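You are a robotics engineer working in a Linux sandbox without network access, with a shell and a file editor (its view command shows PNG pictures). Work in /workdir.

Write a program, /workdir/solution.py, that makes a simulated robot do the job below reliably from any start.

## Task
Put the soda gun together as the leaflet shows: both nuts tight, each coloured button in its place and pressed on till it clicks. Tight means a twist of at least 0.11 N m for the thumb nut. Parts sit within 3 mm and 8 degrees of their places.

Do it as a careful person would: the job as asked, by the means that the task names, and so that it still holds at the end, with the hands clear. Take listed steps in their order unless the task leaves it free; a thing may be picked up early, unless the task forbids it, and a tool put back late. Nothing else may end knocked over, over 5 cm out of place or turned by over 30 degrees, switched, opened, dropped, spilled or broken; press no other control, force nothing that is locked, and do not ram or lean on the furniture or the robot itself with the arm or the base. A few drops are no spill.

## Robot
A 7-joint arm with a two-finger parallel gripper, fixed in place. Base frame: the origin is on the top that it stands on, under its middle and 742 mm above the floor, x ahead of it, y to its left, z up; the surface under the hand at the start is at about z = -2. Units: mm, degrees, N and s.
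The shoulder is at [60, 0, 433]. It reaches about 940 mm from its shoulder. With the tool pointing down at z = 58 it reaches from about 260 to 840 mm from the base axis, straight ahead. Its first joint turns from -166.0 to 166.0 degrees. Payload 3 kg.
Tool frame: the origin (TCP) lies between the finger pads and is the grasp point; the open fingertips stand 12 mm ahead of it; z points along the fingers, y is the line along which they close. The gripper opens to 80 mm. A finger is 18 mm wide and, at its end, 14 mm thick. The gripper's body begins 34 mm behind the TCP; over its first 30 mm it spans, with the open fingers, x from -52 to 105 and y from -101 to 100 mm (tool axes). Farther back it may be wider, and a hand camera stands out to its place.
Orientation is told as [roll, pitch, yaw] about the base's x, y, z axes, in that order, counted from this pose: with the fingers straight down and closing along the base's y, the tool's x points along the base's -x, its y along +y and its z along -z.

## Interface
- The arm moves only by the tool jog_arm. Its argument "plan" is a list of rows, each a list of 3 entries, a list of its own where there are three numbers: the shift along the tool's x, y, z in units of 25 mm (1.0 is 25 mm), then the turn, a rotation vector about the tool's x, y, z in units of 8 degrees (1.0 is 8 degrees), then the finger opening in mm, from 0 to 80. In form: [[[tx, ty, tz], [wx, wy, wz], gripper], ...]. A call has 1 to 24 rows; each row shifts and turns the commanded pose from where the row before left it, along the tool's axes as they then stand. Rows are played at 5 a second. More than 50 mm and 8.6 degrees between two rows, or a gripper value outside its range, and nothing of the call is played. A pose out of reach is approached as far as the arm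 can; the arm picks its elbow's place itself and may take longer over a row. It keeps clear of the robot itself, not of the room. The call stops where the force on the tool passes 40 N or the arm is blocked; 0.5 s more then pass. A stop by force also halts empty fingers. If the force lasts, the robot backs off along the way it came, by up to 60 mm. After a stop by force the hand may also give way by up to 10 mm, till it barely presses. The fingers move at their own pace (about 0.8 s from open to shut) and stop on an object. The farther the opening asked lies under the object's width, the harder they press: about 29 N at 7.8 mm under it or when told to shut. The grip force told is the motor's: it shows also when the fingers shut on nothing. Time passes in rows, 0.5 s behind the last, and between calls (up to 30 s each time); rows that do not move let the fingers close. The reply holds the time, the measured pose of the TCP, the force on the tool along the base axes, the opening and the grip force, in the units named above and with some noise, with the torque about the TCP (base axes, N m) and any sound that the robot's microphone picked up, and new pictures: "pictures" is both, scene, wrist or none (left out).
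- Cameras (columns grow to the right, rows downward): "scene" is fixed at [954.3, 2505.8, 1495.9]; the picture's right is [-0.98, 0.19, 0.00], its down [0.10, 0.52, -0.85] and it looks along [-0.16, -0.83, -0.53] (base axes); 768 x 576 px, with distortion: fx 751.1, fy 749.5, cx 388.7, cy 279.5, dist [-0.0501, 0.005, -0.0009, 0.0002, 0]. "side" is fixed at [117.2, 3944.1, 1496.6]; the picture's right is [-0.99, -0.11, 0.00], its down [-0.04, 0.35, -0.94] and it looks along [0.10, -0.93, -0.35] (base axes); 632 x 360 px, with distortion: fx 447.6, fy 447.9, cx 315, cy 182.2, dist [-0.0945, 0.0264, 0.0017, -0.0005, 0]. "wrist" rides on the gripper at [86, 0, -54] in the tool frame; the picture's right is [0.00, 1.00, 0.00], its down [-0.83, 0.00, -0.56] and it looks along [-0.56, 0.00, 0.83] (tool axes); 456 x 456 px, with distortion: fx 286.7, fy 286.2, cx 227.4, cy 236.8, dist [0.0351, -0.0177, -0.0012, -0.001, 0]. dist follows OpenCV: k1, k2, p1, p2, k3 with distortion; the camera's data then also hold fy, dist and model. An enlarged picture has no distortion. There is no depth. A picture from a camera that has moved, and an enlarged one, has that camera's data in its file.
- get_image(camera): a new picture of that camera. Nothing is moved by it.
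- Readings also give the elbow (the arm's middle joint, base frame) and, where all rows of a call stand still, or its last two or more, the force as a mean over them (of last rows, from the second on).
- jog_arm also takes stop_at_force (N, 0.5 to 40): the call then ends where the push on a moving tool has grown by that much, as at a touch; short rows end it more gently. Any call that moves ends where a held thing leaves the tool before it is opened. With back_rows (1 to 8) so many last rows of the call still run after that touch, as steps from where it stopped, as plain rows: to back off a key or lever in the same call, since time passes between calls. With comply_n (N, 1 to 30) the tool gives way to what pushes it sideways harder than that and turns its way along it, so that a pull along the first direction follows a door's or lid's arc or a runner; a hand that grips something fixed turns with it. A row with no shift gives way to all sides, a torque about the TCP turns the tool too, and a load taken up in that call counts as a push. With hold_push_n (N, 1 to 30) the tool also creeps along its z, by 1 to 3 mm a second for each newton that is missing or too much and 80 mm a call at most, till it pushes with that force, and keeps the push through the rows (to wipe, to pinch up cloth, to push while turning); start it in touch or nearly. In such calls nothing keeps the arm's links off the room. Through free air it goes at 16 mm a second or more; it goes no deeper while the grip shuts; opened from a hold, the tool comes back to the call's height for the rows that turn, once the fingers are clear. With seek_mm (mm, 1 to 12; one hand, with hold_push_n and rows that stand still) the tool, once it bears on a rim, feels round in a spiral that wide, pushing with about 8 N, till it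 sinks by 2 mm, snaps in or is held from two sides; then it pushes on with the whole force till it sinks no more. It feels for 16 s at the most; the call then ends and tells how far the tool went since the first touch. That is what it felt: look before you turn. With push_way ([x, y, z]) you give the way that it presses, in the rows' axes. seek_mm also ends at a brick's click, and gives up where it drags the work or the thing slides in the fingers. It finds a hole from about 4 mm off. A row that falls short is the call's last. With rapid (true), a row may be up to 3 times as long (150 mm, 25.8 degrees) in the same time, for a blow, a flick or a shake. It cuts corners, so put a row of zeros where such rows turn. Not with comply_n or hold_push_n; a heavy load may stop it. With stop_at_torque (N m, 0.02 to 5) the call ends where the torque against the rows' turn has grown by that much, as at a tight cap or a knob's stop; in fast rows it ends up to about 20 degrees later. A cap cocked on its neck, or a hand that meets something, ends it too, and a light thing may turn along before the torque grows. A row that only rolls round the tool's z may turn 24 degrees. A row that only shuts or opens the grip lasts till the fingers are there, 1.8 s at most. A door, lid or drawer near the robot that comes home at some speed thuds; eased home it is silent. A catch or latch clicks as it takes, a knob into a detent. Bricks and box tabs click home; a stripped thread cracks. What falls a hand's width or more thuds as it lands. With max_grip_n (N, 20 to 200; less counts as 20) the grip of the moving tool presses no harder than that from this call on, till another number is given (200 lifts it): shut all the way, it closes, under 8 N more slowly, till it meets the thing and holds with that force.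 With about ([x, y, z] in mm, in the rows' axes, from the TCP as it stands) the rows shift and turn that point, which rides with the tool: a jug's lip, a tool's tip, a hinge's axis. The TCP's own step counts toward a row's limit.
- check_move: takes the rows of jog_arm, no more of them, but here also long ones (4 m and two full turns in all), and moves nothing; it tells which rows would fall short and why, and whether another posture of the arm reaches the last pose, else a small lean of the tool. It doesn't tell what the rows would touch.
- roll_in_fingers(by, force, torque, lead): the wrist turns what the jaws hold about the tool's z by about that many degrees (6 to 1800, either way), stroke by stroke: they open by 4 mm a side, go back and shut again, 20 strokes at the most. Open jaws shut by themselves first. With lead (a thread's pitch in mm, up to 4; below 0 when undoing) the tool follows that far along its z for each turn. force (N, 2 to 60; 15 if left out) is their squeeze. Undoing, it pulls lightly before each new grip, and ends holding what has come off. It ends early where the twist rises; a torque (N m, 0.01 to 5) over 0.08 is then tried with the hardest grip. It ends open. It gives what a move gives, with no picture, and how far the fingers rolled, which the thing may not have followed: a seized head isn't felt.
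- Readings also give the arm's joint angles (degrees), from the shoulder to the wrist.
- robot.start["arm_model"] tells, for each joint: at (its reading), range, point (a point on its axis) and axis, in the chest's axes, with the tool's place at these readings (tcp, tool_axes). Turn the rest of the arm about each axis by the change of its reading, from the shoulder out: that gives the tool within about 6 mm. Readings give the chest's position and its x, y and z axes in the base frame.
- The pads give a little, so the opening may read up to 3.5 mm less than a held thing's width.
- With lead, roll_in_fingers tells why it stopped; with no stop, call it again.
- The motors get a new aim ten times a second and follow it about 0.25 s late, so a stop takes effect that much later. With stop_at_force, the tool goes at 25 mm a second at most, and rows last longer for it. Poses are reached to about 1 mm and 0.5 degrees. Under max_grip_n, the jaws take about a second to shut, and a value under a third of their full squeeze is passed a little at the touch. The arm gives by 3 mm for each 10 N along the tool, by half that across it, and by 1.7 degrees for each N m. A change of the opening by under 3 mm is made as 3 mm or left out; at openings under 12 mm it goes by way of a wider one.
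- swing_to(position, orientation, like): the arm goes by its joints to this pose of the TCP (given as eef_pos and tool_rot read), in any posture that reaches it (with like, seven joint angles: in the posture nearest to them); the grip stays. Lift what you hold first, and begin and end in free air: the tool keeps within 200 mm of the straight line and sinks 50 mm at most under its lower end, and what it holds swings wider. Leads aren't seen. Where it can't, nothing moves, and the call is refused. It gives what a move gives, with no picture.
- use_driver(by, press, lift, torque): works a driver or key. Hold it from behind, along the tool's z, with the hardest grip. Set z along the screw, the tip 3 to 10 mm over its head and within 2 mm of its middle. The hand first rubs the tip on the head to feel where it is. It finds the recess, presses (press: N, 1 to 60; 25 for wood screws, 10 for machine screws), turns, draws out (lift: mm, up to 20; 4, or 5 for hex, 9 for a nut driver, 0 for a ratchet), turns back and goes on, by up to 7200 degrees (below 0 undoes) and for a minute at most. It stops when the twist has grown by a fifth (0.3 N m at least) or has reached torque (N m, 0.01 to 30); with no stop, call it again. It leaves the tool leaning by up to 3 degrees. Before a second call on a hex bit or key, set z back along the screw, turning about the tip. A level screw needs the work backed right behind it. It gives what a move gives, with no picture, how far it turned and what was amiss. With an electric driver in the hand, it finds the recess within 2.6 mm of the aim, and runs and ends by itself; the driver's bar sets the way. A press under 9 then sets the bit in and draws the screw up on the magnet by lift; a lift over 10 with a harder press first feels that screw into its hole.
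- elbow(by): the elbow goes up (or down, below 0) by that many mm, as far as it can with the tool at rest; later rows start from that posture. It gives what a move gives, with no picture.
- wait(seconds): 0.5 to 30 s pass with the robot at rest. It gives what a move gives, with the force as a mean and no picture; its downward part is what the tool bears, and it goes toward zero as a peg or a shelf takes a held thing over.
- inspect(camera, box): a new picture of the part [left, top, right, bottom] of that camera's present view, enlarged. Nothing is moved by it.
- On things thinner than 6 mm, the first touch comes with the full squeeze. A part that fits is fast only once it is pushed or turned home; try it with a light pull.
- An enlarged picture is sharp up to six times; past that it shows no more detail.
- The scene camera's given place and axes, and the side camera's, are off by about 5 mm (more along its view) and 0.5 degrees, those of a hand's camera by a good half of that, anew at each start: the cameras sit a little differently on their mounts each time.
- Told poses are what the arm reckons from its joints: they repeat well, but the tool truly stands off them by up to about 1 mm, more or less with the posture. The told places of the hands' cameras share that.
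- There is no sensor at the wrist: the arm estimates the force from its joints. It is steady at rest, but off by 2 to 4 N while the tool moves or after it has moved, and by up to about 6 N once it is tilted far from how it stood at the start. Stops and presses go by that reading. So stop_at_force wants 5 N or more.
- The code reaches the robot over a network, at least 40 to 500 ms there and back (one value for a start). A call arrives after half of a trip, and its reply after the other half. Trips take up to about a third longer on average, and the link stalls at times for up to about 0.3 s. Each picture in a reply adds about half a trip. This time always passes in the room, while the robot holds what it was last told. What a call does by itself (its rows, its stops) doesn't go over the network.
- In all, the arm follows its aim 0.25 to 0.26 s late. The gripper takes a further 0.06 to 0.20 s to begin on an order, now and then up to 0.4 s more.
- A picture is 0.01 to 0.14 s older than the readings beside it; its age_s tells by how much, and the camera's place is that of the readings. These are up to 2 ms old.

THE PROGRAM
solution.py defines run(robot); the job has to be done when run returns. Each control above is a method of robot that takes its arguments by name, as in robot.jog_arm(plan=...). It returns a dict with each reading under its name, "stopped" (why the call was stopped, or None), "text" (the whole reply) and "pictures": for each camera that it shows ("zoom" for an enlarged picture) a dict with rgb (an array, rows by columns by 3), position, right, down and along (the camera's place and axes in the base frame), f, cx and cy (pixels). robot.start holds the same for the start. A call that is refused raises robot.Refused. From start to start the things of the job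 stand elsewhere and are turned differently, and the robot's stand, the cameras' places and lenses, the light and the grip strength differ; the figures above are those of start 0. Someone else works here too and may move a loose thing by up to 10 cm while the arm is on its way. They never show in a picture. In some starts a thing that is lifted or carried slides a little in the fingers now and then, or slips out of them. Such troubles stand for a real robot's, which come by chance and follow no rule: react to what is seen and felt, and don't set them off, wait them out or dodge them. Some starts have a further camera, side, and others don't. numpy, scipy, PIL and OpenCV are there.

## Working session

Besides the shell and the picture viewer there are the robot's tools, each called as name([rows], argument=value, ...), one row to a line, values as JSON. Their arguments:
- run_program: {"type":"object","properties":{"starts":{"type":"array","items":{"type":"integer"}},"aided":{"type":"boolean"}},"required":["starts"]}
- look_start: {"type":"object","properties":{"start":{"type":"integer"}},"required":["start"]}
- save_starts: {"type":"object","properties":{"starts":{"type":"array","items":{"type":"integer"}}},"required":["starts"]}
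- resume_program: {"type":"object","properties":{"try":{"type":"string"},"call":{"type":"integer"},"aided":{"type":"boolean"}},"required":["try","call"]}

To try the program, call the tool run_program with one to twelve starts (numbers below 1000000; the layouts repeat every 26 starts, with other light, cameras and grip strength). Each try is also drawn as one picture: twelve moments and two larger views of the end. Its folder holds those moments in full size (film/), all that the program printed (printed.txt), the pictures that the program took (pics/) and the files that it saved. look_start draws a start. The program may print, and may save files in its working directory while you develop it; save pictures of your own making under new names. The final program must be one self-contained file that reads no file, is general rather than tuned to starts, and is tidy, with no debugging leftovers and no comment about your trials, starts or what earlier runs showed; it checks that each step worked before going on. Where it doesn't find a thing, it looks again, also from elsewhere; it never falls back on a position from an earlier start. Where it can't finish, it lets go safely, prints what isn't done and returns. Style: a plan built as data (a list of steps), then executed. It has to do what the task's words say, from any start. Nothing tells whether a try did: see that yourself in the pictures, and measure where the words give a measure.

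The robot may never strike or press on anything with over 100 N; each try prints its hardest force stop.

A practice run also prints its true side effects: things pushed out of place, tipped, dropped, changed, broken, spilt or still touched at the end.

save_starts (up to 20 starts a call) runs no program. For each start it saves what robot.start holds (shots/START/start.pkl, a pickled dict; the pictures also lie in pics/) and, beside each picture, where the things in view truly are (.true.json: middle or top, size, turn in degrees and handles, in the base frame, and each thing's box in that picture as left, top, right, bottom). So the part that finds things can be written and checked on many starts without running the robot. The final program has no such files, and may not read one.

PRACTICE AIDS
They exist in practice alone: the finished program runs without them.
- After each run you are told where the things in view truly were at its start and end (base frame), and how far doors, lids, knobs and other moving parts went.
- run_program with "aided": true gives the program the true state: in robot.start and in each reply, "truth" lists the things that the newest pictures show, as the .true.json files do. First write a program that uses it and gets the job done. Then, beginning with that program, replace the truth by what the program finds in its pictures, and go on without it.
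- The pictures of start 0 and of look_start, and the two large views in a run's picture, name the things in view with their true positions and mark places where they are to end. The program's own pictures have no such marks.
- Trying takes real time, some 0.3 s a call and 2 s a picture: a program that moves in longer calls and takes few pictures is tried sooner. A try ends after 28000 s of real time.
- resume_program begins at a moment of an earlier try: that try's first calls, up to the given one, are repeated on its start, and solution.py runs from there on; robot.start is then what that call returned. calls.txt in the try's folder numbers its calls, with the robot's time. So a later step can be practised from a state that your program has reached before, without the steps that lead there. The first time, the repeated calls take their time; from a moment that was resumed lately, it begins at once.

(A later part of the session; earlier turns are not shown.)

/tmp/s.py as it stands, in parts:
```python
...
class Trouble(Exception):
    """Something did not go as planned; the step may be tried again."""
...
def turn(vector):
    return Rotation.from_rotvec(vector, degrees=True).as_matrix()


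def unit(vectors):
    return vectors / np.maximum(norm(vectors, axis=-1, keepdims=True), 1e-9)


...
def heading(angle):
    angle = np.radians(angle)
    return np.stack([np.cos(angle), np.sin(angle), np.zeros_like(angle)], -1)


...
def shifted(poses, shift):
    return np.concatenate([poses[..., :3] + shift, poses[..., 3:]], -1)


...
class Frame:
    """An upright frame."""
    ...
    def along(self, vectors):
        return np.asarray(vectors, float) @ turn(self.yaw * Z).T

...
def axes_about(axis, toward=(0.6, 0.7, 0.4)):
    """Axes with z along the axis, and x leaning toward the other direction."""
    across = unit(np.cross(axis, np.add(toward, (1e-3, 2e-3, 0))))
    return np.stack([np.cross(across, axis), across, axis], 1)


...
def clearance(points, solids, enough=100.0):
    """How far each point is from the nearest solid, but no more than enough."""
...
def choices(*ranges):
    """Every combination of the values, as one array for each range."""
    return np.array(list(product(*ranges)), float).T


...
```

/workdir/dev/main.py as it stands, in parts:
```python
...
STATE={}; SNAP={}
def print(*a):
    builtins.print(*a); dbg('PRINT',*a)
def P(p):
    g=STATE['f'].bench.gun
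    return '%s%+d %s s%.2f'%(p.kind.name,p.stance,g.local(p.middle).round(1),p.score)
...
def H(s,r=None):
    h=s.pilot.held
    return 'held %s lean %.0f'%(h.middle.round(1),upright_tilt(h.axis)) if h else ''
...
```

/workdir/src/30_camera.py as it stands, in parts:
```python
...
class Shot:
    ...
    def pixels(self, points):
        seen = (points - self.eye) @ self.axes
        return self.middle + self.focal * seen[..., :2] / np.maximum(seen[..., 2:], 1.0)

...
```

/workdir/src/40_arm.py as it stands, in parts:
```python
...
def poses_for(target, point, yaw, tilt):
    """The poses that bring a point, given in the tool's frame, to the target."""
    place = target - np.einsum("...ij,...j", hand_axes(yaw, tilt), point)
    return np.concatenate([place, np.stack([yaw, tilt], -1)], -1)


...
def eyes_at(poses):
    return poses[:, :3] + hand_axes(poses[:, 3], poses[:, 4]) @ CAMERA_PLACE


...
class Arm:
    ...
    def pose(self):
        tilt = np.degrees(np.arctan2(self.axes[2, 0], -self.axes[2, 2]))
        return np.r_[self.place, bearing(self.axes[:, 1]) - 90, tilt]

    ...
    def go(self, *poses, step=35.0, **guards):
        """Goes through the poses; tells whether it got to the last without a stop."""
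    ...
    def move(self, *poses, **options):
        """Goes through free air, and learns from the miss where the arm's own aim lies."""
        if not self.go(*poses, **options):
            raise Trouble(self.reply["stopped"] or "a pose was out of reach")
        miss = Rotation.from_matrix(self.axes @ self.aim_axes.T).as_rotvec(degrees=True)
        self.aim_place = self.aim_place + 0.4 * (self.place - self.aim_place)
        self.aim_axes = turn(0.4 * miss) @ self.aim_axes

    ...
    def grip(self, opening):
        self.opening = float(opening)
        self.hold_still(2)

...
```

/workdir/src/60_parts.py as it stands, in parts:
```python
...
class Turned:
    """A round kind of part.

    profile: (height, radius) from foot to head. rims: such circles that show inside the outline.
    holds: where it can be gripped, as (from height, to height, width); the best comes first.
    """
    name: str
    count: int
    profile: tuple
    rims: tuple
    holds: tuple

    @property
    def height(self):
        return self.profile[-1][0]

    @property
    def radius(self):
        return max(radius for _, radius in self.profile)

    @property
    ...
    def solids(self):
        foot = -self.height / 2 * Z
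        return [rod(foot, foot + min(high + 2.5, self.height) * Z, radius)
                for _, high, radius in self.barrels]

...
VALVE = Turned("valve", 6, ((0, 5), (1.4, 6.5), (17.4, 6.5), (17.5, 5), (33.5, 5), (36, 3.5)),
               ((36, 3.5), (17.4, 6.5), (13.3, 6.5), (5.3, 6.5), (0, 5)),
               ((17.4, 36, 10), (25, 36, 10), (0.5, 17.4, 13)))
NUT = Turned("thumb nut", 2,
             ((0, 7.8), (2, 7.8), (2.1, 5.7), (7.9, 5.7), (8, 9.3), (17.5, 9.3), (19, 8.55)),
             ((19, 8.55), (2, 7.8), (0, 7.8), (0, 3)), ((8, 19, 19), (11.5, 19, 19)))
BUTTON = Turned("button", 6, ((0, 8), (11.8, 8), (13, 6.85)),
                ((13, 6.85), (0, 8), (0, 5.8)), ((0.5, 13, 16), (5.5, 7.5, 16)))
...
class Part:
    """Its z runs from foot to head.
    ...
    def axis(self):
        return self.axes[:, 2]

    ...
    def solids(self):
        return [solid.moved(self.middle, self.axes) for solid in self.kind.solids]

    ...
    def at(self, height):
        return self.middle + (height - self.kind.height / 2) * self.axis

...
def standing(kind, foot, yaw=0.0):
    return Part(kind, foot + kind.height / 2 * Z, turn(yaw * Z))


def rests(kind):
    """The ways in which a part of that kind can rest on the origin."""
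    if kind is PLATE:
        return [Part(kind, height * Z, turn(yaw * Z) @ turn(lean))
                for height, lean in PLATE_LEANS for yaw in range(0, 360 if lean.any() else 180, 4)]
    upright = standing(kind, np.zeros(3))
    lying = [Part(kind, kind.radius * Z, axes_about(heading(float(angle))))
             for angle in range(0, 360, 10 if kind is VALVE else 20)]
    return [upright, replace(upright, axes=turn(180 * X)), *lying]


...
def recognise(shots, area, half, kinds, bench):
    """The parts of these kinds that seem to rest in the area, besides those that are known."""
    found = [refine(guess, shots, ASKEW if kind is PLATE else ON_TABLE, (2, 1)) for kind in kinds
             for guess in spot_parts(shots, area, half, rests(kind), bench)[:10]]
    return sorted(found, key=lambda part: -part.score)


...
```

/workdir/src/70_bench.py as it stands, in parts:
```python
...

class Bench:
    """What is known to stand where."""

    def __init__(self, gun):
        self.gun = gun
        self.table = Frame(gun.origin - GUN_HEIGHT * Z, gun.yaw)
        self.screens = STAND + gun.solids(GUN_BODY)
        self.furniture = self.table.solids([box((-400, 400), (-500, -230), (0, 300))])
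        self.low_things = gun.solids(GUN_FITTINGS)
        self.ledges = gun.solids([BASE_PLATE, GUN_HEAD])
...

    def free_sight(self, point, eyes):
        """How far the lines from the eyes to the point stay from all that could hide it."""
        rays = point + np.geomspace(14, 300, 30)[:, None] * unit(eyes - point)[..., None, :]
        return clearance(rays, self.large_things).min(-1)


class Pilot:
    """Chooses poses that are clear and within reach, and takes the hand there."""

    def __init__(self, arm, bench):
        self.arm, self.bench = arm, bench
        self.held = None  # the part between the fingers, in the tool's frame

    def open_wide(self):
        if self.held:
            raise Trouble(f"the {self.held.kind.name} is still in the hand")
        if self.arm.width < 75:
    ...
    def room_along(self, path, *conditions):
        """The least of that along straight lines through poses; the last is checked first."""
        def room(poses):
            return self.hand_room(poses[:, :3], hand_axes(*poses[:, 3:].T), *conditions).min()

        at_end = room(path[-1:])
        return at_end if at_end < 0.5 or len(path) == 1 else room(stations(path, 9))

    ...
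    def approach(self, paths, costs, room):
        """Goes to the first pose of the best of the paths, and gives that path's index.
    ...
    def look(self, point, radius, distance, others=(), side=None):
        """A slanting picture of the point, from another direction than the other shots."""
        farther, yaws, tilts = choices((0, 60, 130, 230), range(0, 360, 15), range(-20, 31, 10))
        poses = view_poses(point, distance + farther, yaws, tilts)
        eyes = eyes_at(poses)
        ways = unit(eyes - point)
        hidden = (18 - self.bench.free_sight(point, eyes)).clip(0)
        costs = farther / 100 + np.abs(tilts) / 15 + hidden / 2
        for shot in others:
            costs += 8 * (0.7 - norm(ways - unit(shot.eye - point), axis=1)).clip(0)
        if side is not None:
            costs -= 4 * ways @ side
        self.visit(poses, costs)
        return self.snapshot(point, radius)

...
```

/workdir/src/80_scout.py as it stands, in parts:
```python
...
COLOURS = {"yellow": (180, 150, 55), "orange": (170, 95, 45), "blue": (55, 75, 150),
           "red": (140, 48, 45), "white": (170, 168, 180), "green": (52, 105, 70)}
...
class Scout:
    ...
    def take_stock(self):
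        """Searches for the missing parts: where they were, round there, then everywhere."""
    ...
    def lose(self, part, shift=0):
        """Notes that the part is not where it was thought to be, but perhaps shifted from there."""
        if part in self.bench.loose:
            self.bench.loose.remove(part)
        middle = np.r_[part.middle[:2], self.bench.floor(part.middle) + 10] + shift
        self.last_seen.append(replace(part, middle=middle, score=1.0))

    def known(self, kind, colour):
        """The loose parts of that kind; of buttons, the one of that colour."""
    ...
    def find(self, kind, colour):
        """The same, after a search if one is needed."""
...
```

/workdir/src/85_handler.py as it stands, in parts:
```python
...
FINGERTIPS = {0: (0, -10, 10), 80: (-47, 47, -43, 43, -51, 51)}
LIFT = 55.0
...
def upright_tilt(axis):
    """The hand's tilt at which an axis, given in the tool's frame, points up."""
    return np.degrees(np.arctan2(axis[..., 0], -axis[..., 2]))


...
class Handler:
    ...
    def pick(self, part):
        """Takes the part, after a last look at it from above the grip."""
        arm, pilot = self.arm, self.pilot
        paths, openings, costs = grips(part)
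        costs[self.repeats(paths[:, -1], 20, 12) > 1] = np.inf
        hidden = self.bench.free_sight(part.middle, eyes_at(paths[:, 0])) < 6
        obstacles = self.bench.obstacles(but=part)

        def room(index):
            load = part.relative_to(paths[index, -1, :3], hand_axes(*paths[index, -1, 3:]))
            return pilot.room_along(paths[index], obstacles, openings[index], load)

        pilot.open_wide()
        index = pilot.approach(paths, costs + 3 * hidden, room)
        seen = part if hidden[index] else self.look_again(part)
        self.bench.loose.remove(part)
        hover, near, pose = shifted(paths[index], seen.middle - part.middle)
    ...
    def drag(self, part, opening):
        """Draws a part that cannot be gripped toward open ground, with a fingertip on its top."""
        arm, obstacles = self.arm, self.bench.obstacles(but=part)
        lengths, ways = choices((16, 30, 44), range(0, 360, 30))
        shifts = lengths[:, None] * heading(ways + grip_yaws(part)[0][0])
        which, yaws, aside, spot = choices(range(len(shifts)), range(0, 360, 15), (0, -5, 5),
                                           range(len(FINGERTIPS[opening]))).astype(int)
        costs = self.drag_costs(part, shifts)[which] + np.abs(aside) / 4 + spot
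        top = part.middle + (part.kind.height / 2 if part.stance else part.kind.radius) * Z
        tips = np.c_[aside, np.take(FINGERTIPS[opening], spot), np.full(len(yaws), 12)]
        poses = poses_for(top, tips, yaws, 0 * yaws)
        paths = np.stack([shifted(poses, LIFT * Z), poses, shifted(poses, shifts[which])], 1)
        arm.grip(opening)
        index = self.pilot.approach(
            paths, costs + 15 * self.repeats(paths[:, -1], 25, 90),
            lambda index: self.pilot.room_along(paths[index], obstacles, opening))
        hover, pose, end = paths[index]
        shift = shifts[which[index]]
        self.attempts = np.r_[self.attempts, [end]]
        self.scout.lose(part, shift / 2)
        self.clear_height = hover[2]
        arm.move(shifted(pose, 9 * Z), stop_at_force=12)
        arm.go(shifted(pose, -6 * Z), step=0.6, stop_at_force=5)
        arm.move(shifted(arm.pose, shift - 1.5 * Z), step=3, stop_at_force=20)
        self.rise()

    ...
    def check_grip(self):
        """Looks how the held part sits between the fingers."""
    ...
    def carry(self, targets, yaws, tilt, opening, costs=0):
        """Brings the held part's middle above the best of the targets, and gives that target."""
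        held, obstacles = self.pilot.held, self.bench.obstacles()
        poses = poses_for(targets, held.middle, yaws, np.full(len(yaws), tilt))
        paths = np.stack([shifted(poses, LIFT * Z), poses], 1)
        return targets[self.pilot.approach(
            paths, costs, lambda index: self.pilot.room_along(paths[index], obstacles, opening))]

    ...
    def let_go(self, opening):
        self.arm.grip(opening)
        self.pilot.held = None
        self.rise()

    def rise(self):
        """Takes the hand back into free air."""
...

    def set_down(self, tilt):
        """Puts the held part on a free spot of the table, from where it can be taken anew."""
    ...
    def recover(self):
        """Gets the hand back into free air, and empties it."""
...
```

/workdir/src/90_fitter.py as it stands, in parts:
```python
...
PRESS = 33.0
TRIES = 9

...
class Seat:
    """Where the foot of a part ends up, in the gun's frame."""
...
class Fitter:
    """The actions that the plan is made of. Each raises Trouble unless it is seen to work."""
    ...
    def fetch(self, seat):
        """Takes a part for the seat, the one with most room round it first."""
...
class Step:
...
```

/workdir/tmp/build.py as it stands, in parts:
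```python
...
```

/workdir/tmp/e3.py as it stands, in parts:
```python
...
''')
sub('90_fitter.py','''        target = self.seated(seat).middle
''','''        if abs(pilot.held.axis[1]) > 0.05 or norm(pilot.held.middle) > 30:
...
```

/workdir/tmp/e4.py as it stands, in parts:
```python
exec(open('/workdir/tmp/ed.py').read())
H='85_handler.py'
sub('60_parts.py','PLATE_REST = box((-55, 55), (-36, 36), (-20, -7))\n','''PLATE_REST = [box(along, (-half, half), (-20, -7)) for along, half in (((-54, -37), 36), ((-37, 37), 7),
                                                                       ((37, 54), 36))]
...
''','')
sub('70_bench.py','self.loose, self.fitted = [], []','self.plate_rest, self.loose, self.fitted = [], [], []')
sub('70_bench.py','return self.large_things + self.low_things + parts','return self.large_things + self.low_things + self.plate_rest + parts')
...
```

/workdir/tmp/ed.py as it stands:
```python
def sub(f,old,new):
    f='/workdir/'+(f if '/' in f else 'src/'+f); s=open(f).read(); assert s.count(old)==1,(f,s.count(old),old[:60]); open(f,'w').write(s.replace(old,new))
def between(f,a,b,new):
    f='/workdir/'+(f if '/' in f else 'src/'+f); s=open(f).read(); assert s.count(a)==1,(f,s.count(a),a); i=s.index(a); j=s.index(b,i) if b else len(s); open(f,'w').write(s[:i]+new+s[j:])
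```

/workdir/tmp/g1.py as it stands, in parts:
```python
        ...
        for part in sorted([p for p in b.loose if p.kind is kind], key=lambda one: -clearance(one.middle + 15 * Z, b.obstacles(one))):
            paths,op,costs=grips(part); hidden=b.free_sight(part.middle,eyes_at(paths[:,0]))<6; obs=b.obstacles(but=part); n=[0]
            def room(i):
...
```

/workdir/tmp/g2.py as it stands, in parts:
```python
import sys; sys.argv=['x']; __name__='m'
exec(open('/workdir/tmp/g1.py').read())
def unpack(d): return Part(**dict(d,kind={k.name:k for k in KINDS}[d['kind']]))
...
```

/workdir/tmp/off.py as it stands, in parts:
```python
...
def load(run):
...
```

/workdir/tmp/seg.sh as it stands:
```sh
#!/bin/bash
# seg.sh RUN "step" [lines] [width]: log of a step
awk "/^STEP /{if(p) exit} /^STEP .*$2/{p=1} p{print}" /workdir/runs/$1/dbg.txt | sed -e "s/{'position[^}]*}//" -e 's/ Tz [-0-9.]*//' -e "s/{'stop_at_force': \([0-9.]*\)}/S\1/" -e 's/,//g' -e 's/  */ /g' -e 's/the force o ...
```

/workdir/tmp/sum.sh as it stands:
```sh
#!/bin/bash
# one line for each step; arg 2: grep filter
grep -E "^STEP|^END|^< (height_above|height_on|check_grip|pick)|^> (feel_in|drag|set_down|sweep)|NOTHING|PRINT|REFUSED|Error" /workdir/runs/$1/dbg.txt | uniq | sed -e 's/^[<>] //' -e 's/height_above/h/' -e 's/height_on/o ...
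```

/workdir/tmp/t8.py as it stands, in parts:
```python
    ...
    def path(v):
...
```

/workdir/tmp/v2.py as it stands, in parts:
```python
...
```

```bash
cd /workdir && python3 - <<'E'
import sys; sys.path.insert(0,'tmp')
from ed import *
sub('60_parts.py','''    lying = [Part(kind, kind.radius * Z, axes_about(heading(float(angle))))
             for angle in range(0, 360, 10 if kind is VALVE else 20)]
''','''    lying = [Part(kind, kind.radius * Z, turn(yaw * Z) @ turn((90 - lean) * Y))
             for lean in kind.leans for yaw in range(0, 360, 10 if kind is VALVE else 20)]
''')
sub('60_parts.py','''the best comes first.
    """''','''the best comes first.
    leans: by how much its head may be raised when it lies on its side.
    """''')
sub('60_parts.py','''    holds: tuple
''','''    holds: tuple
    leans: tuple = (0,)
''')
sub('60_parts.py',"((8, 19, 19), (11.5, 19, 19)))","((8, 19, 19), (11.5, 19, 19)), (0, 14.5))")
sub('85_handler.py','''        arm.move(shifted(arm.pose, shift - 1.5 * Z)''','''        if arm.place[2] > pose[2] + 6:
            raise Trouble(f"something is in the way of the {part.kind.name}")
        arm.move(shifted(arm.pose, shift - 1.5 * Z)''')
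E
cat > tmp/n2.py <<'E'
exec(open('/workdir/tmp/off.py').read())
S,ex,gun=load('034_start328'); b=Bench(gun)
area=Frame(gun.at([-12,-110,-70]),0)
E=[i for i,s in enumerate(S) if s.tag=='examine' and i>109]
for i in E[::2]:
    shots=[S[i],S[i+1]]
    if all(norm(s.pixels(area.origin+10*Z)-s.size/2)<s.size/4 for s in shots):
        r=recognise(shots,area,(20,20),[VALVE,NUT,BUTTON],b)[:2]
        print(i,[(p.kind.name,p.axis.round(2),round(p.score,2)) for p in r])
E
python3 tmp/n2.py; bash tmp/sum.sh 034_start325 "red b" 900;  grep -E "^< examine" runs/034_start325/dbg.txt | tail -8; bash tmp/seg.sh 034_start333 "valve 5" 100 130 | grep -v "^ #"
```

```text
114 [('thumb nut', array([ 0.94, -0.22,  0.25]), 0.44), ('button', array([ 0.98, -0.21,  0.  ]), 0.33)]
140 [('thumb nut', array([ 0.94, -0.23,  0.25]), 0.42), ('button', array([-1.  ,  0.04,  0.  ]), 0.28)]
190 [('thumb nut', array([ 0.94, -0.23,  0.25]), 0.43), ('thumb nut', array([ 0.95, -0.2 ,  0.25]), 0.41)]
236 [('thumb nut', array([ 0.94, -0.22,  0.25]), 0.43), ('thumb nut', array([ 0.94, -0.22,  0.25]), 0.43)]
290 [('thumb nut', array([ 0.94, -0.22,  0.25]), 0.39), ('button', array([0., 0., 1.]), 0.24)]
334 [('thumb nut', array([ 0.94, -0.23,  0.25]), 0.41), ('thumb nut', array([0., 0., 1.]), 0.23)]
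378 [('thumb nut', array([ 0.94, -0.22,  0.25]), 0.43), ('thumb nut', array([ 0.95, -0.3 ,  0.  ]), 0.23)]
420 [('thumb nut', array([ 0.95, -0.21,  0.25]), 0.44), ('thumb nut', array([ 1. , -0.1,  0. ]), 0.27)]
464 [('thumb nut', array([ 0.94, -0.23,  0.25]), 0.42), ('thumb nut', array([ 0.94, -0.23,  0.25]), 0.42)]
 red button #629;pk [-0.2 0. 8.7] 0;PRINT red button: held thing left tool; commanded pose is now measured one;examine NOTHING;sweep ;pk [ 3.9 0. 10.2] 152;PRINT red button: no clear way was found;cg [ 2.5 -0.2 11.1] 153;set_down ;pk [1.9 0. 9.1] 62;PRINT red button: no clear way was found;cg [ 1.8 -0.2 9.2] 61;set_down ;pk [ 4.1 0. 10.4] 152;PRINT red button: no clear way was found;cg [ 3.5 0. 10.8] 151;set_down ;pk [-0. 0. 7.9] 75;PRINT red button: no clear way was found;cg [-1.4 -0.2 8.3] 76;set_down ;pk [-0.3 0. 8.9] 0;cg [-1. -0. 9.4] -0;h 0.4;on 0.9 s0.62;
 press red button home #810;on 0.9 s0.59;

< examine NOTHING
< examine button-1 [-41.3 -74.  -63.6] s0.64 [48. 10.  8.]
< examine button+0 [-273.8  164.8  -62.1] s0.51 [117.  40.  40.]
< examine button-1 [-278.6  159.7  -63.6] s0.60 [56. 12.  9.]
< examine button+0 [-276.7  163.7  -62.9] s0.66 [118.  40.  38.]
< examine button+1 [-277.8  164.   -64.2] s0.73 [137.  51.  43.]
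< examine NOTHING
< examine button+1 [-354.6   68.4  -63.4] s0.65 [59. 98. 57.]
STEP put in valve 5 call 351 real 1343
> pick valve+0 [-19.7 116.1 -63.8] s0.59
> look_again valve+0 [-19.7 116.1 -63.8] s0.59
PRINT put in valve 5: the valve is no longer where it was
> recover
> examine valve+0 [-19.7 116.1 -60. ] s1.00
< examine valve+0 [-19.7 116.2 -63.6] s0.58 [220. 215. 218.]
> pick valve+0 [-19.7 116.2 -63.6] s0.58
> look_again valve+0 [-19.7 116.2 -63.6] s0.58
PRINT put in valve 5: the valve is no longer where it was
> recover
> examine valve+0 [-19.7 116.2 -60. ] s1.00
< examine valve+0 [-19.6 116.3 -64. ] s0.60 [202. 198. 202.]
> pick valve+1 [-21.9 149.6 -51.8] s0.57
> look_again valve+1 [-21.9 149.6 -51.8] s0.57
< look_again valve+1 [-22. 149.7 -51.8] s0.54
< pick held [ 0.1 0. 13.3] lean 0
> check_grip
< check_grip held [ 1. -0.4 13.3] lean 1
> height_above 
< height_above 7.7
> height_above 
< height_above 7.7
> height_on 
< height_on 0.0 s0.72
```

```bash
cd /workdir && I=$( (bash tmp/seg.sh 034_start333 "valve 5" 200 130; bash tmp/seg.sh 034_start333 "valve 6" 200 130) | grep -E "pic .*look_again" | awk '{print $3}' | paste -sd,); python3 tmp/v2.py 4 380 034_start333@$I; bash tmp/sum.sh 034_start333 "valve 6"; grep -h -A1 "^< look_again" runs/03[124]*/dbg.txt | grep -oE "(valve|nut|button|plate)[-+][01] .* s0\.[0-9]+" | awk '{print $1,$NF}' | sort | awk '{c[$1]++; if(c[$1]<=6) m[$1]=m[$1]" "$2} END{for(k in c) print k,c[k],m[k]}'
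```

```text
 valve 6 #405;pk [-5.9 0. 14.6] 62;cg [-6. -0.1 14.7] 61;h 7.6;on 0.0 s0.61;

nut-1 3  s0.39 s0.41 s0.43
button+1 182  s0.49 s0.49 s0.51 s0.51 s0.52 s0.54
valve+0 56  s0.48 s0.48 s0.50 s0.51 s0.55 s0.55
valve+1 217  s0.41 s0.42 s0.42 s0.42 s0.42 s0.43
button-1 6  s0.48 s0.55 s0.55 s0.56 s0.59 s0.59
nut+0 3  s0.43 s0.49 s0.52
plate+1 53  s0.43 s0.43 s0.75 s0.76 s0.77 s0.77
nut+1 62  s0.33 s0.35 s0.36 s0.41 s0.46 s0.46
button+0 8  s0.54 s0.60 s0.63 s0.63 s0.66 s0.69
```

View /workdir/tmp/a.png

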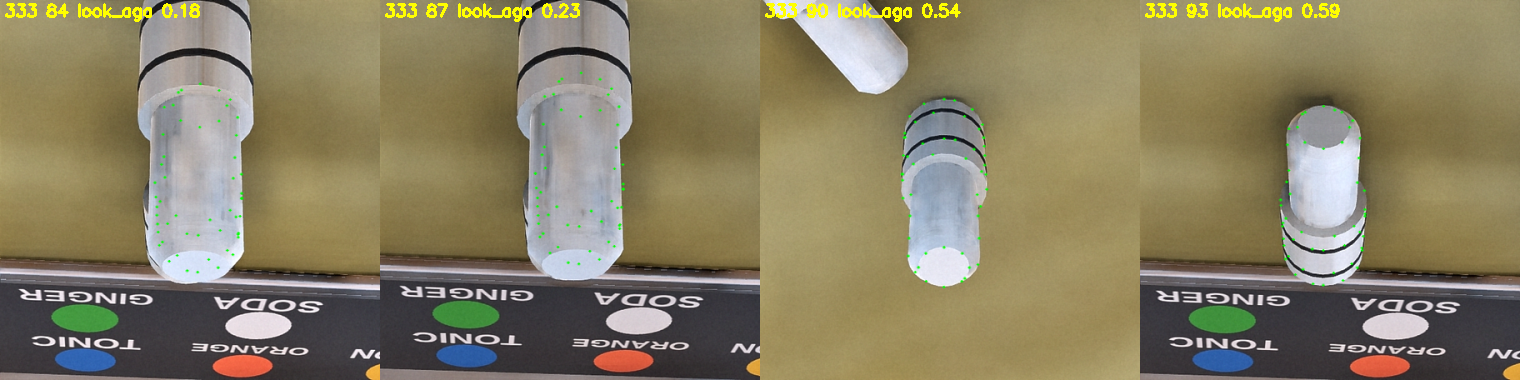

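```bash
cd /workdir && python3 - <<'E'
import sys; sys.path.insert(0,'tmp')
from ed import *
between('70_bench.py','''
    def free_sight(self, point, eyes):''','''

class Pilot:''','')
sub('70_bench.py','''class Bench:
''','''def free_sight(point, eyes, solids):
    """How far the lines from the eyes to the point stay from the solids."""
    rays = point + np.geomspace(14, 300, 30)[:, None] * unit(eyes - point)[..., None, :]
    return clearance(rays, solids).min(-1)


class Bench:
''')
sub('70_bench.py',"self.bench.free_sight(point, eyes)","free_sight(point, eyes, self.bench.large_things)")
sub('85_handler.py','''        hidden = self.bench.free_sight(part.middle, eyes_at(paths[:, 0])) < 6
        obstacles = self.bench.obstacles(but=part)
''','''        obstacles = self.bench.obstacles(but=part)
        hidden = free_sight(part.middle, eyes_at(paths[:, 0]), obstacles) < 6
''')
sub('90_fitter.py',"TRIES = 9","TRIES = 12")
sub('tmp/g1.py',"hidden=b.free_sight(part.middle,eyes_at(paths[:,0]))<6; obs=b.obstacles(but=part)","obs=b.obstacles(but=part); hidden=free_sight(part.middle,eyes_at(paths[:,0]),obs)<6")
E
sed -n '48,72p' src/70_bench.py; (timeout 500 python3 tmp/g1.py 0 > tmp/o0.txt 2>&1 &) ; timeout 500 python3 tmp/g1.py 1 > tmp/o1.txt 2>&1; sleep 25; cat tmp/o0.txt tmp/o1.txt | tr '|' '\n' | grep -E " H *$|NOWAY|Error"; wc -l tmp/o0.txt tmp/o1.txt
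```

```text
        """The kinds of which not every part is accounted for."""
        known = [part.kind for part in self.loose + self.fitted]
        return [kind for kind in KINDS if known.count(kind) < kind.count]

    @property
    def large_things(self):
        return self.screens + self.furniture

    def obstacles(self, but=None):
        parts = [solid for part in self.loose + self.fitted if part is not but
                 for solid in part.solids]
        return self.large_things + self.low_things + self.plate_rest + parts

    def taken(self, kind):
        """Where no loose part of that kind can be; the plate may lie across small things."""
        return self.large_things if kind is PLATE else self.obstacles()


class Pilot:
    """Chooses poses that are clear and within reach, and takes the hand there."""

    def __init__(self, arm, bench):
        self.arm, self.bench = arm, bench
        self.held = None  # the part between the fingers, in the tool's frame

 v(68,-36)r311 t15 c4 o28 rm6.2 q-27,8 H
 b(-159,-53)r356 NOWAY n10368
 b(-177,-67)r425 NOWAY n10368
21 15 6s vL(-20,115)r595 t-28 c6 o28 rm3.9 q30,-56 H
  12 tmp/o0.txt
  12 tmp/o1.txt
  24 total
```

```bash
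cd /workdir && cat > tmp/corner.py <<'E'

import random
def plant(f,goal):
    h=f.handler; b=f.bench; arm=f.arm
    f.fetch(Seat(BUTTON,(0,0,0),None)); h.check_grip()
    t=upright_tilt(f.pilot.held.axis); yaws=np.arange(0,360,15.)
    spot=h.carry(np.tile(b.table.at([goal[0]+30,goal[1]-34,6.5]),(len(yaws),1)),yaws,t,26); h.lower(spot,t,10,11); h.let_go(26)
    arm.grip(80); obs=b.obstacles(); shift=b.table.along([-30,34,0])
    yaws,a,s=choices(range(0,360,15),(0,-5,5),FINGERTIPS[80])
    poses=poses_for(spot+6.5*Z,np.c_[a,s,0*a+12],yaws,0*yaws); paths=np.stack([shifted(poses,LIFT*Z),poses,shifted(poses,shift),shifted(poses,shift+LIFT*Z)],1)
    hov,pose,_,_=paths[f.pilot.approach(paths,abs(a)/4+abs(abs(s)-47)/3,lambda i:f.pilot.room_along(paths[i],obs,80))]
    h.clear_height=hov[2]; arm.move(shifted(pose,9*Z),stop_at_force=12); arm.go(shifted(pose,-6*Z),step=.6,stop_at_force=5)
    arm.move(shifted(arm.pose,shift-1.5*Z),step=3,stop_at_force=20); h.rise()
    f.scout.lose(standing(BUTTON,b.table.at([*goal,0]))); f.scout.take_stock()
    p=b.loose[-1]; STATE['col']=[c for c in COLOURS if p in f.scout.known(BUTTON,c)][0]; print('planted',P(p))
def getback(f,kind):
    f.fetch(Seat(kind,(0,0,0),STATE['col'])); f.handler.check_grip(); print('got',H(f.handler)); f.handler.recover()
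def dropnut(f):
    f.fetch(Seat(NUT,(0,0,0))); h=f.handler; arm=f.arm; t=upright_tilt(f.pilot.held.axis)
    lower=h.lower; h.lower=lambda *a:arm.move(shifted(arm.pose,-35*Z))
    try: h.set_down(t+45 if t<8 else t-45)
    finally: h.lower=lower
def rightnut(f):
    for p in f.scout.find(NUT,None):
        if p.stance<1:
            print('nut',P(p),p.axis[2].round(2)); f.handler.pick(p); raise Trouble('regrip '+H(f.handler))
def make_plan():
    return [Step('find the gun',Fitter.find_gun),Step('plant',plant,((-185,-72),)),Step('back',getback,(BUTTON,))]+[Step('drop',dropnut),Step('right',rightnut)]*3
E
python3 tmp/build.py extra=tmp/corner.py tries=5
```

```text
(no output)
```

run_program(starts=[315,318,321,328,332,312], aided=true)

```text
start 315: the program ran to its end; ended at 3118 s after 1918 calls; force stops 0; side effects: none; picture: runs/035_start315/film.png
truly, at the start (base frame, mm): valve middle [399.0, 287.0, 17.0], turned 96.0 degrees; valve middle [413.0, 327.0, 17.0], turned -105.0 degrees; valve middle [294.0, 206.0, 20.0], turned -53.0 degrees; valve middle [82.0, 344.0, 17.0], turned 131.0 degrees; button plate middle [212.0, 304.0, 17.0], turned 5.0 degrees; thumb nut middle [560.0, 84.0, 9.0], turned -109.0 degrees; thumb nut middle [335.0, 312.0, 9.0], turned -146.0 degrees; yellow button middle [574.0, 342.0, 6.0], turned -79.0 degrees; orange button middle [729.0, 310.0, 6.0], turned -121.0 degrees; green button middle [479.0, 310.0, 6.0], turned -85.0 degrees; leaflet middle [365.0, 507.0, 139.0], turned 2.0 degrees; plate rest middle [212.0, 304.0, 6.0], turned 5.0 degrees; soaking tub middle [-110.0, 563.0, 42.0], turned -8.0 degrees
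truly, at the end (base frame, mm): valve middle [304.0, 123.0, 20.0], turned 88.0 degrees; valve middle [399.0, 287.0, 17.0], turned 96.0 degrees; valve middle [229.0, 178.0, 17.0], turned -87.0 degrees; valve middle [413.0, 327.0, 17.0], turned -105.0 degrees; valve middle [82.0, 344.0, 17.0], turned 131.0 degrees; button plate middle [212.0, 304.0, 17.0], turned 5.0 degrees; thumb nut middle [438.0, -74.0, 9.0], turned -105.0 degrees; thumb nut middle [608.0, -41.0, 8.0], turned 83.0 degrees; white button middle [375.0, 43.0, 6.0], turned -171.0 degrees; blue button middle [388.0, 1.0, 6.0], turned -110.0 degrees; plate rest middle [212.0, 304.0, 6.0], turned 5.0 degrees; valve stand middle [131.0, 163.0, 6.0], turned -1.0 degrees; leaflet middle [365.0, 507.0, 139.0], turned 2.0 degrees
planted button+1 [-182.   -74.6  -63.5] s0.62
back: the button had to be drawn clear first
got held [ 5.1 -0.1  8.6] lean -1
nut thumb nut+0 [-250.4  217.7  -61.1] s0.37 0.0
right: the thumb nut is no longer where it was
nut thumb nut+0 [-205.7  176.2  -61. ] s0.37 0.0
right: regrip held [-3.5  0.   8.2] lean 75
nut thumb nut+0 [-235.3  140.4  -60.8] s0.45 0.0
right: regrip held [-2.1  0.   9.8] lean 62
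The soda gun is put together.

start 318: the program ran to its end; ended at 505 s after 356 calls; force stops 0; side effects: none; picture: runs/035_start318/film.png
truly, at the start (base frame, mm): valve middle [652.0, 455.0, 10.0], turned -176.0 degrees; valve middle [868.0, 174.0, 10.0], turned -105.0 degrees; valve middle [706.0, 221.0, 10.0], turned -61.0 degrees; valve middle [641.0, 310.0, 13.0], turned 75.0 degrees; valve middle [654.0, 381.0, 10.0], turned 34.0 degrees; valve middle [792.0, 138.0, 10.0], turned -120.0 degrees; button plate middle [682.0, 141.0, 8.0], turned -158.0 degrees; thumb nut middle [474.0, 461.0, 1.0], turned 110.0 degrees; thumb nut middle [567.0, 410.0, 1.0], turned 113.0 degrees; red button middle [275.0, 209.0, -2.0], turned -42.0 degrees; yellow button middle [543.0, 137.0, -2.0], turned 1.0 degrees; white button middle [387.0, 101.0, -2.0], turned 133.0 degrees; orange button middle [319.0, 305.0, -2.0], turned -118.0 degrees; green button middle [281.0, 146.0, -2.0], turned -37.0 degrees; blue button middle [507.0, 157.0, -2.0], turned -35.0 degrees
truly, at the end (base frame, mm): valve middle [652.0, 455.0, 10.0], turned -176.0 degrees; valve middle [868.0, 174.0, 10.0], turned -105.0 degrees; valve middle [706.0, 221.0, 10.0], turned -61.0 degrees; valve middle [641.0, 310.0, 13.0], turned 75.0 degrees; valve middle [654.0, 381.0, 10.0], turned 34.0 degrees; valve middle [792.0, 138.0, 10.0], turned -120.0 degrees; button plate middle [682.0, 141.0, 8.0], turned -158.0 degrees; thumb nut middle [474.0, 461.0, 1.0], turned 110.0 degrees; thumb nut middle [567.0, 410.0, 1.0], turned 113.0 degrees; yellow button middle [543.0, 137.0, -2.0], turned 1.0 degrees; white button middle [387.0, 101.0, -2.0], turned 133.0 degrees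; orange button middle [265.0, 435.0, -2.0], turned -178.0 degrees; green button middle [281.0, 146.0, -2.0], turned -37.0 degrees
plant: no clear way was found
plant: no clear way was found
plant: no clear way was found
plant: no clear way was found
plant: no clear way was found
Not done: plant; back; drop; right; drop; right; drop; right

start 321: the program ran to its end; ended at 1662 s after 1058 calls; force stops 0; side effects: none; picture: runs/035_start321/film.png
truly, at the start (base frame, mm): valve middle [386.0, -448.0, 16.0], turned -137.0 degrees; valve middle [242.0, -633.0, 16.0], turned -145.0 degrees; valve middle [149.0, -596.0, 16.0], turned 9.0 degrees; valve middle [290.0, -641.0, 16.0], turned -111.0 degrees; valve middle [422.0, -389.0, 16.0], turned -15.0 degrees; valve middle [293.0, -480.0, 19.0], turned 12.0 degrees; button plate middle [272.0, -725.0, 15.0], turned 138.0 degrees; thumb nut middle [370.0, -398.0, 8.0], turned -48.0 degrees; thumb nut middle [308.0, -389.0, 8.0], turned -99.0 degrees; red button middle [237.0, -290.0, 5.0], turned -19.0 degrees; yellow button middle [7.0, -513.0, 5.0], turned -42.0 degrees; white button middle [59.0, -418.0, 5.0], turned 8.0 degrees; orange button middle [52.0, -303.0, 5.0], turned -10.0 degrees; green button middle [46.0, -200.0, 5.0], turned 49.0 degrees; blue button middle [107.0, -551.0, 5.0], turned -33.0 degrees; leaflet middle [-45.0, -708.0, 127.0], turned 129.0 degrees
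truly, at the end (base frame, mm): 
planted button+1 [-183.2  -75.5  -63.5] s0.66
back: the button had to be drawn clear first
got held [5.4 0.3 8.6] lean -1
nut thumb nut+0 [-70.  240.8 -61. ] s0.37 0.0
right: regrip held [-2.2  0.   9.9] lean 62
nut thumb nut+0 [-152.2  220.2  -60.6] s0.43 0.0
right: stopped in row 2: the force on the tool changed by as much as was asked; the commanded pose now lies on the row's line, as far along as the tool got
nut thumb nut+0 [-152.4  219.7  -60.9] s0.38 0.0
right: no clear way was found
nut thumb nut+0 [-152.4  219.7  -60.9] s0.38 0.0
right: no clear way was found
nut thumb nut+0 [-152.4  219.7  -60.9] s0.38 0.0
right: no clear way was found
nut thumb nut+0 [-152.4  219.7  -60.9] s0.38 0.0
right: no clear way was found
Not done: right

start 328: the program ran to its end; ended at 556 s after 369 calls; force stops 0; side effects: none; picture: runs/035_start328/film.png
truly, at the start (base frame, mm): valve middle [442.0, 250.0, 20.0], turned -2.0 degrees; valve middle [533.0, 330.0, 17.0], turned -42.0 degrees; valve middle [775.0, 351.0, 17.0], turned -83.0 degrees; valve middle [453.0, 366.0, 17.0], turned 139.0 degrees; valve middle [502.0, 525.0, 17.0], turned -11.0 degrees; valve middle [599.0, 135.0, 17.0], turned 37.0 degrees; button plate middle [676.0, 230.0, 15.0], turned -110.0 degrees; thumb nut middle [472.0, 67.0, 8.0], turned -132.0 degrees; thumb nut middle [522.0, 138.0, 8.0], turned 75.0 degrees; red button middle [584.0, 13.0, 5.0], turned -40.0 degrees; yellow button middle [259.0, 174.0, 5.0], turned -46.0 degrees; white button middle [382.0, -91.0, 5.0], turned -131.0 degrees; orange button middle [454.0, -2.0, 5.0], turned 144.0 degrees; green button middle [333.0, 287.0, 5.0], turned -73.0 degrees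; blue button middle [560.0, 62.0, 5.0], turned 163.0 degrees; leaflet middle [748.0, -11.0, 139.0], turned -128.0 degrees
truly, at the end (base frame, mm): valve middle [442.0, 250.0, 20.0], turned -2.0 degrees; valve middle [533.0, 330.0, 17.0], turned -42.0 degrees; valve middle [775.0, 351.0, 17.0], turned -83.0 degrees; valve middle [453.0, 366.0, 17.0], turned 139.0 degrees; valve middle [502.0, 525.0, 17.0], turned -11.0 degrees; valve middle [599.0, 135.0, 17.0], turned 37.0 degrees; button plate middle [676.0, 230.0, 15.0], turned -110.0 degrees; thumb nut middle [472.0, 67.0, 8.0], turned -132.0 degrees; thumb nut middle [522.0, 138.0, 8.0], turned 75.0 degrees; red button middle [584.0, 13.0, 5.0], turned -40.0 degrees; yellow button middle [259.0, 174.0, 5.0], turned -46.0 degrees; white button middle [382.0, -91.0, 5.0], turned -131.0 degrees; orange button middle [454.0, -2.0, 5.0], turned 144.0 degrees; green button middle [361.0, 387.0, 5.0], turned -53.0 degrees; blue button middle [560.0, 62.0, 5.0], turned 163.0 degrees; valve stand middle [615.0, 363.0, 6.0], turned -128.0 degrees
plant: no clear way was found
plant: no clear way was found
plant: no clear way was found
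plant: no clear way was found
plant: no clear way was found
Not done: plant; back; drop; right; drop; right; drop; right

start 332: the program ran to its end; ended at 1491 s after 798 calls; force stops 0; side effects: none; picture: runs/035_start332/film.png
truly, at the start (base frame, mm): valve middle [166.0, 692.0, 10.0], turned 70.0 degrees; valve middle [433.0, 663.0, 10.0], turned 98.0 degrees; valve middle [447.0, 714.0, 10.0], turned -48.0 degrees; valve middle [165.0, 389.0, 10.0], turned -174.0 degrees; valve middle [198.0, 670.0, 10.0], turned -180.0 degrees; valve middle [403.0, 704.0, 10.0], turned -71.0 degrees; button plate middle [454.0, 529.0, 9.0], turned -65.0 degrees; thumb nut middle [141.0, 437.0, 1.0], turned -81.0 degrees; thumb nut middle [307.0, 195.0, 1.0], turned -2.0 degrees; red button middle [329.0, 133.0, -2.0], turned -76.0 degrees; yellow button middle [186.0, 246.0, -2.0], turned 70.0 degrees; white button middle [418.0, 424.0, -2.0], turned 38.0 degrees; orange button middle [227.0, 244.0, -2.0], turned 63.0 degrees; green button middle [470.0, 286.0, -2.0], turned 160.0 degrees; blue button middle [377.0, 358.0, -2.0], turned -70.0 degrees; plate rest middle [454.0, 529.0, -1.0], turned -65.0 degrees
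truly, at the end (base frame, mm): valve middle [166.0, 692.0, 10.0], turned 70.0 degrees; valve middle [433.0, 663.0, 10.0], turned 98.0 degrees; valve middle [447.0, 714.0, 10.0], turned -48.0 degrees; valve middle [165.0, 389.0, 10.0], turned -174.0 degrees; valve middle [198.0, 670.0, 10.0], turned -180.0 degrees; valve middle [403.0, 704.0, 10.0], turned -71.0 degrees; button plate middle [454.0, 529.0, 9.0], turned -65.0 degrees; thumb nut middle [141.0, 437.0, 1.0], turned -81.0 degrees; thumb nut middle [123.0, 569.0, 1.0], turned -37.0 degrees; red button middle [68.0, 482.0, -2.0], turned -61.0 degrees; yellow button middle [186.0, 246.0, -2.0], turned 70.0 degrees; white button middle [418.0, 424.0, -2.0], turned 38.0 degrees; orange button middle [227.0, 244.0, -2.0], turned 63.0 degrees; green button middle [470.0, 286.0, -2.0], turned 160.0 degrees; blue button middle [377.0, 358.0, -2.0], turned -70.0 degrees; plate rest middle [454.0, 529.0, -1.0], turned -65.0 degrees
planted button+1 [-179.3  -78.4  -63.3] s0.62
back: the button had to be drawn clear first
got held [-2.1 -0.2 14.3] lean -38
nut thumb nut+0 [ 45.6 236.3 -61.6] s0.48 0.25
right: regrip held [-3.6  0.   8.6] lean 61
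nut thumb nut-1 [107.2 179.2 -60.9] s0.41 -1.0
right: regrip held [2.5 0.  7.4] lean 152
nut thumb nut+0 [ 82.2 200.2 -61.7] s0.38 0.0
right: regrip held [-2.1  0.  10. ] lean 62
The soda gun is put together.

start 312: the program ran to its end; ended at 729 s after 504 calls; force stops 0; side effects: none; picture: runs/035_start312/film.png
truly, at the start (base frame, mm): valve middle [632.0, 416.0, 16.0], turned 126.0 degrees; valve middle [520.0, 474.0, 16.0], turned 172.0 degrees; valve middle [469.0, 642.0, 16.0], turned -37.0 degrees; valve middle [538.0, 188.0, 16.0], turned 121.0 degrees; valve middle [436.0, 318.0, 19.0], turned -65.0 degrees; button plate middle [694.0, 355.0, 14.0], turned -116.0 degrees; thumb nut middle [346.0, 393.0, 8.0], turned -31.0 degrees; thumb nut middle [371.0, 10.0, 8.0], turned -76.0 degrees; red button middle [619.0, 146.0, 5.0], turned 176.0 degrees; blue button middle [546.0, 81.0, 5.0], turned -50.0 degrees; leaflet middle [772.0, 62.0, 141.0], turned -134.0 degrees
truly, at the end (base frame, mm): valve middle [632.0, 416.0, 16.0], turned 126.0 degrees; valve middle [520.0, 474.0, 16.0], turned 172.0 degrees; valve middle [469.0, 642.0, 16.0], turned -37.0 degrees; valve middle [436.0, 318.0, 19.0], turned -65.0 degrees; button plate middle [694.0, 355.0, 14.0], turned -116.0 degrees; thumb nut middle [348.0, 444.0, 8.0], turned -30.0 degrees; orange button middle [265.0, 404.0, 5.0], turned 41.0 degrees; green button middle [402.0, 365.0, 5.0], turned 43.0 degrees; valve stand middle [605.0, 499.0, 5.0], turned -132.0 degrees; plate rest middle [694.0, 355.0, 5.0], turned -116.0 degrees
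planted button+0 [-166.1  -93.5  -62.2] s0.54
back: the button had to be drawn clear first
got held [-6.8  0.1 10.1] lean 45
nut thumb nut+0 [-28.  197.7 -61.1] s0.38 0.0
right: regrip held [-2.7  0.   9.9] lean 62
nut thumb nut+0 [ 10.9 199.  -60.8] s0.36 0.0
right: regrip held [-2.5  0.  10. ] lean 62
nut thumb nut+0 [ 12.1 198.8 -61.3] s0.36 0.0
right: regrip held [-2.3  0.   9.9] lean 62
The soda gun is put together.
```

```bash
cd /workdir && grep -n "PRINT right" runs/035_start321/dbg.txt | head -3; N=$(grep -n "PRINT right: stopped" runs/035_start321/dbg.txt | head -1 | cut -d: -f1); sed -n "$((N-14)),$((N+30))p" runs/035_start321/dbg.txt | sed -e "s/{'position[^}]*}//" -e 's/ Tz [-0-9.]*//' -e 's/,//g' | grep -vE " wait |refine" | cut -c1-170; A=""; for r in 315 321 312 332; do A="$A 035_start$r@$(grep -A3 '^> look_again thumb nut+0' runs/035_start$r/dbg.txt | grep ' pic ' | awk '{print $3}' | head -3 | paste -sd,)"; done; echo $A; python3 tmp/v2.py 5 330 $A
```

```text
521:PRINT right: regrip held [-2.2  0.   9.9] lean 62
1186:PRINT right: stopped in row 2: the force on the tool changed by as much as was asked; the commanded pose now lies on the row's line, as far along as the tool got
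1332:PRINT right: no clear way was found
   #923 pic 250 sweep
< sweep 
PRINT nut thumb nut+0 [-152.2  220.2  -60.6] s0.43 0.0
> pick thumb nut+0 [-152.2  220.2  -60.6] s0.43
   #924 1451.3 swing_to  [303.2 -260.0 69.9] [0.0 -27.8 120.2] F [-0.3 -1.4 -0.6] w 80.0 0.0 q [-54 31 5 140 3 36 -173]
   #925 check every row is in reach
> look_again thumb nut+0 [-152.2  220.2  -60.6] s0.43
   #927 pic 251 look_again
< look_again thumb nut+0 [-151.8  220.   -60.6] s0.46
   #928 1454.5 jog2 g37  [303.2 -260.2 70.0] [0.0 -27.7 120.2] F [-0.2 -1.4 -0.5] w 37.4 0.1 q [-54 31 5 140 3 36 -173]
   #929 1457.2 jog2 g37 {'stop_at_force': 12} [304.1 -261.1 30.3] [-0.1 -27.7 120.2] F [0.4 0.5 0.6] w 37.4 0.4 q [-54 38 5 137 2 32 -173] stopped in row 2: the force on 
   #930 1458.5 jog2 g37  [303.0 -259.8 30.3] [0.0 -27.7 120.2] F [0.0 0.5 0.0] w 37.4 0.0 q [-54 38 5 137 2 31 -172]
PRINT right: stopped in row 2: the force on the tool changed by as much as was asked; the commanded pose now lies on the row's line as far along as the tool got
> recover
   #931 1459.7 jog2 g37  [303.0 -259.8 30.2] [0.0 -27.7 120.2] F [0.1 0.7 0.0] w 37.4 0.1 q [-54 38 5 137 2 31 -172]
   #932 1461.2 jog4 g37  [302.4 -258.7 69.5] [0.0 -28.2 120.5] F [-0.9 0.4 -1.3] w 37.4 0.1 q [-55 31 5 140 2 36 -172]
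> examine thumb nut+0 [-151.8  220.   -60. ] s1.00
   #933 1462.7 jog2 g80  [302.5 -258.8 69.3] [0.0 -28.3 120.5] F [-0.9 0.4 -1.3] w 80.0 0.0 q [-55 31 5 140 2 36 -172]
   #934 1464.5 swing_to  [303.2 -266.1 98.3] [-0.2 0.0 105.0] F [1.1 0.1 -2.2] w 80.0 0.1 q [-47 23 0 158 4 -1 -156]
   #936 pic 252 examine
   #937 1470.2 swing_to  [303.9 -255.2 98.8] [0.1 10.0 -15.0] F [-0.1 -1.1 -1.4] w 80.0 0.0 q [-45 21 -2 154 -19 12 -13]
   #939 pic 253 examine
   #940 1474.7 swing_to  [303.5 -242.6 97.9] [-0.1 0.1 -105.2] F [-0.6 -0.8 -0.7] w 80.0 0.1 q [-44 22 0 160 2 -3 58]
   #942 pic 254 examine
< examine thumb nut+0 [-152.4  219.7  -60.9] s0.38 [121. 117. 119.]
> sweep 
   #943 1482.2 swing_to  [332.9 -377.5 268.4] [-0.1 -0.1 105.0] F [-0.4 -1.1 -0.6] w 80.0 0.0 q [-57 2 2 143 0 34 -159]
   #945 pic 255 sweep
   #946 1485.8 swing_to  [125.9 -354.9 375.4] [-0.2 0.0 30.1] F [0.9 -2.7 -0.4] w 80.0 0.2 q [-80 -29 0 156 0 52 -109]
   #948 pic 256 sweep
< sweep thumb nut+0 [-148.5  237.5  -61.4] s0.33 | thumb nut+0 [-143.3  236.6  -59.9] s0.24
> examine thumb nut+0 [-148.5  237.5  -61.4] s0.33
   #949 1490.8 swing_to  [245.2 -349.2 235.4] [0.1 -0.2 67.7] F [-1.3 -2.0 -2.1] w 80.0 0.1 q [-65 -2 3 157 0 25 -130]
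   #950 1492.5 swing_to  [316.8 -255.1 96.6] [0.1 -0.2 105.0] F [2.4 -1.4 -0.5] w 80.0 0.1 q [-45 23 0 157 -1 -1 -148]
035_start315@266,322,486 035_start321@88,251 035_start312@86,94,102 035_start332@117,135
```

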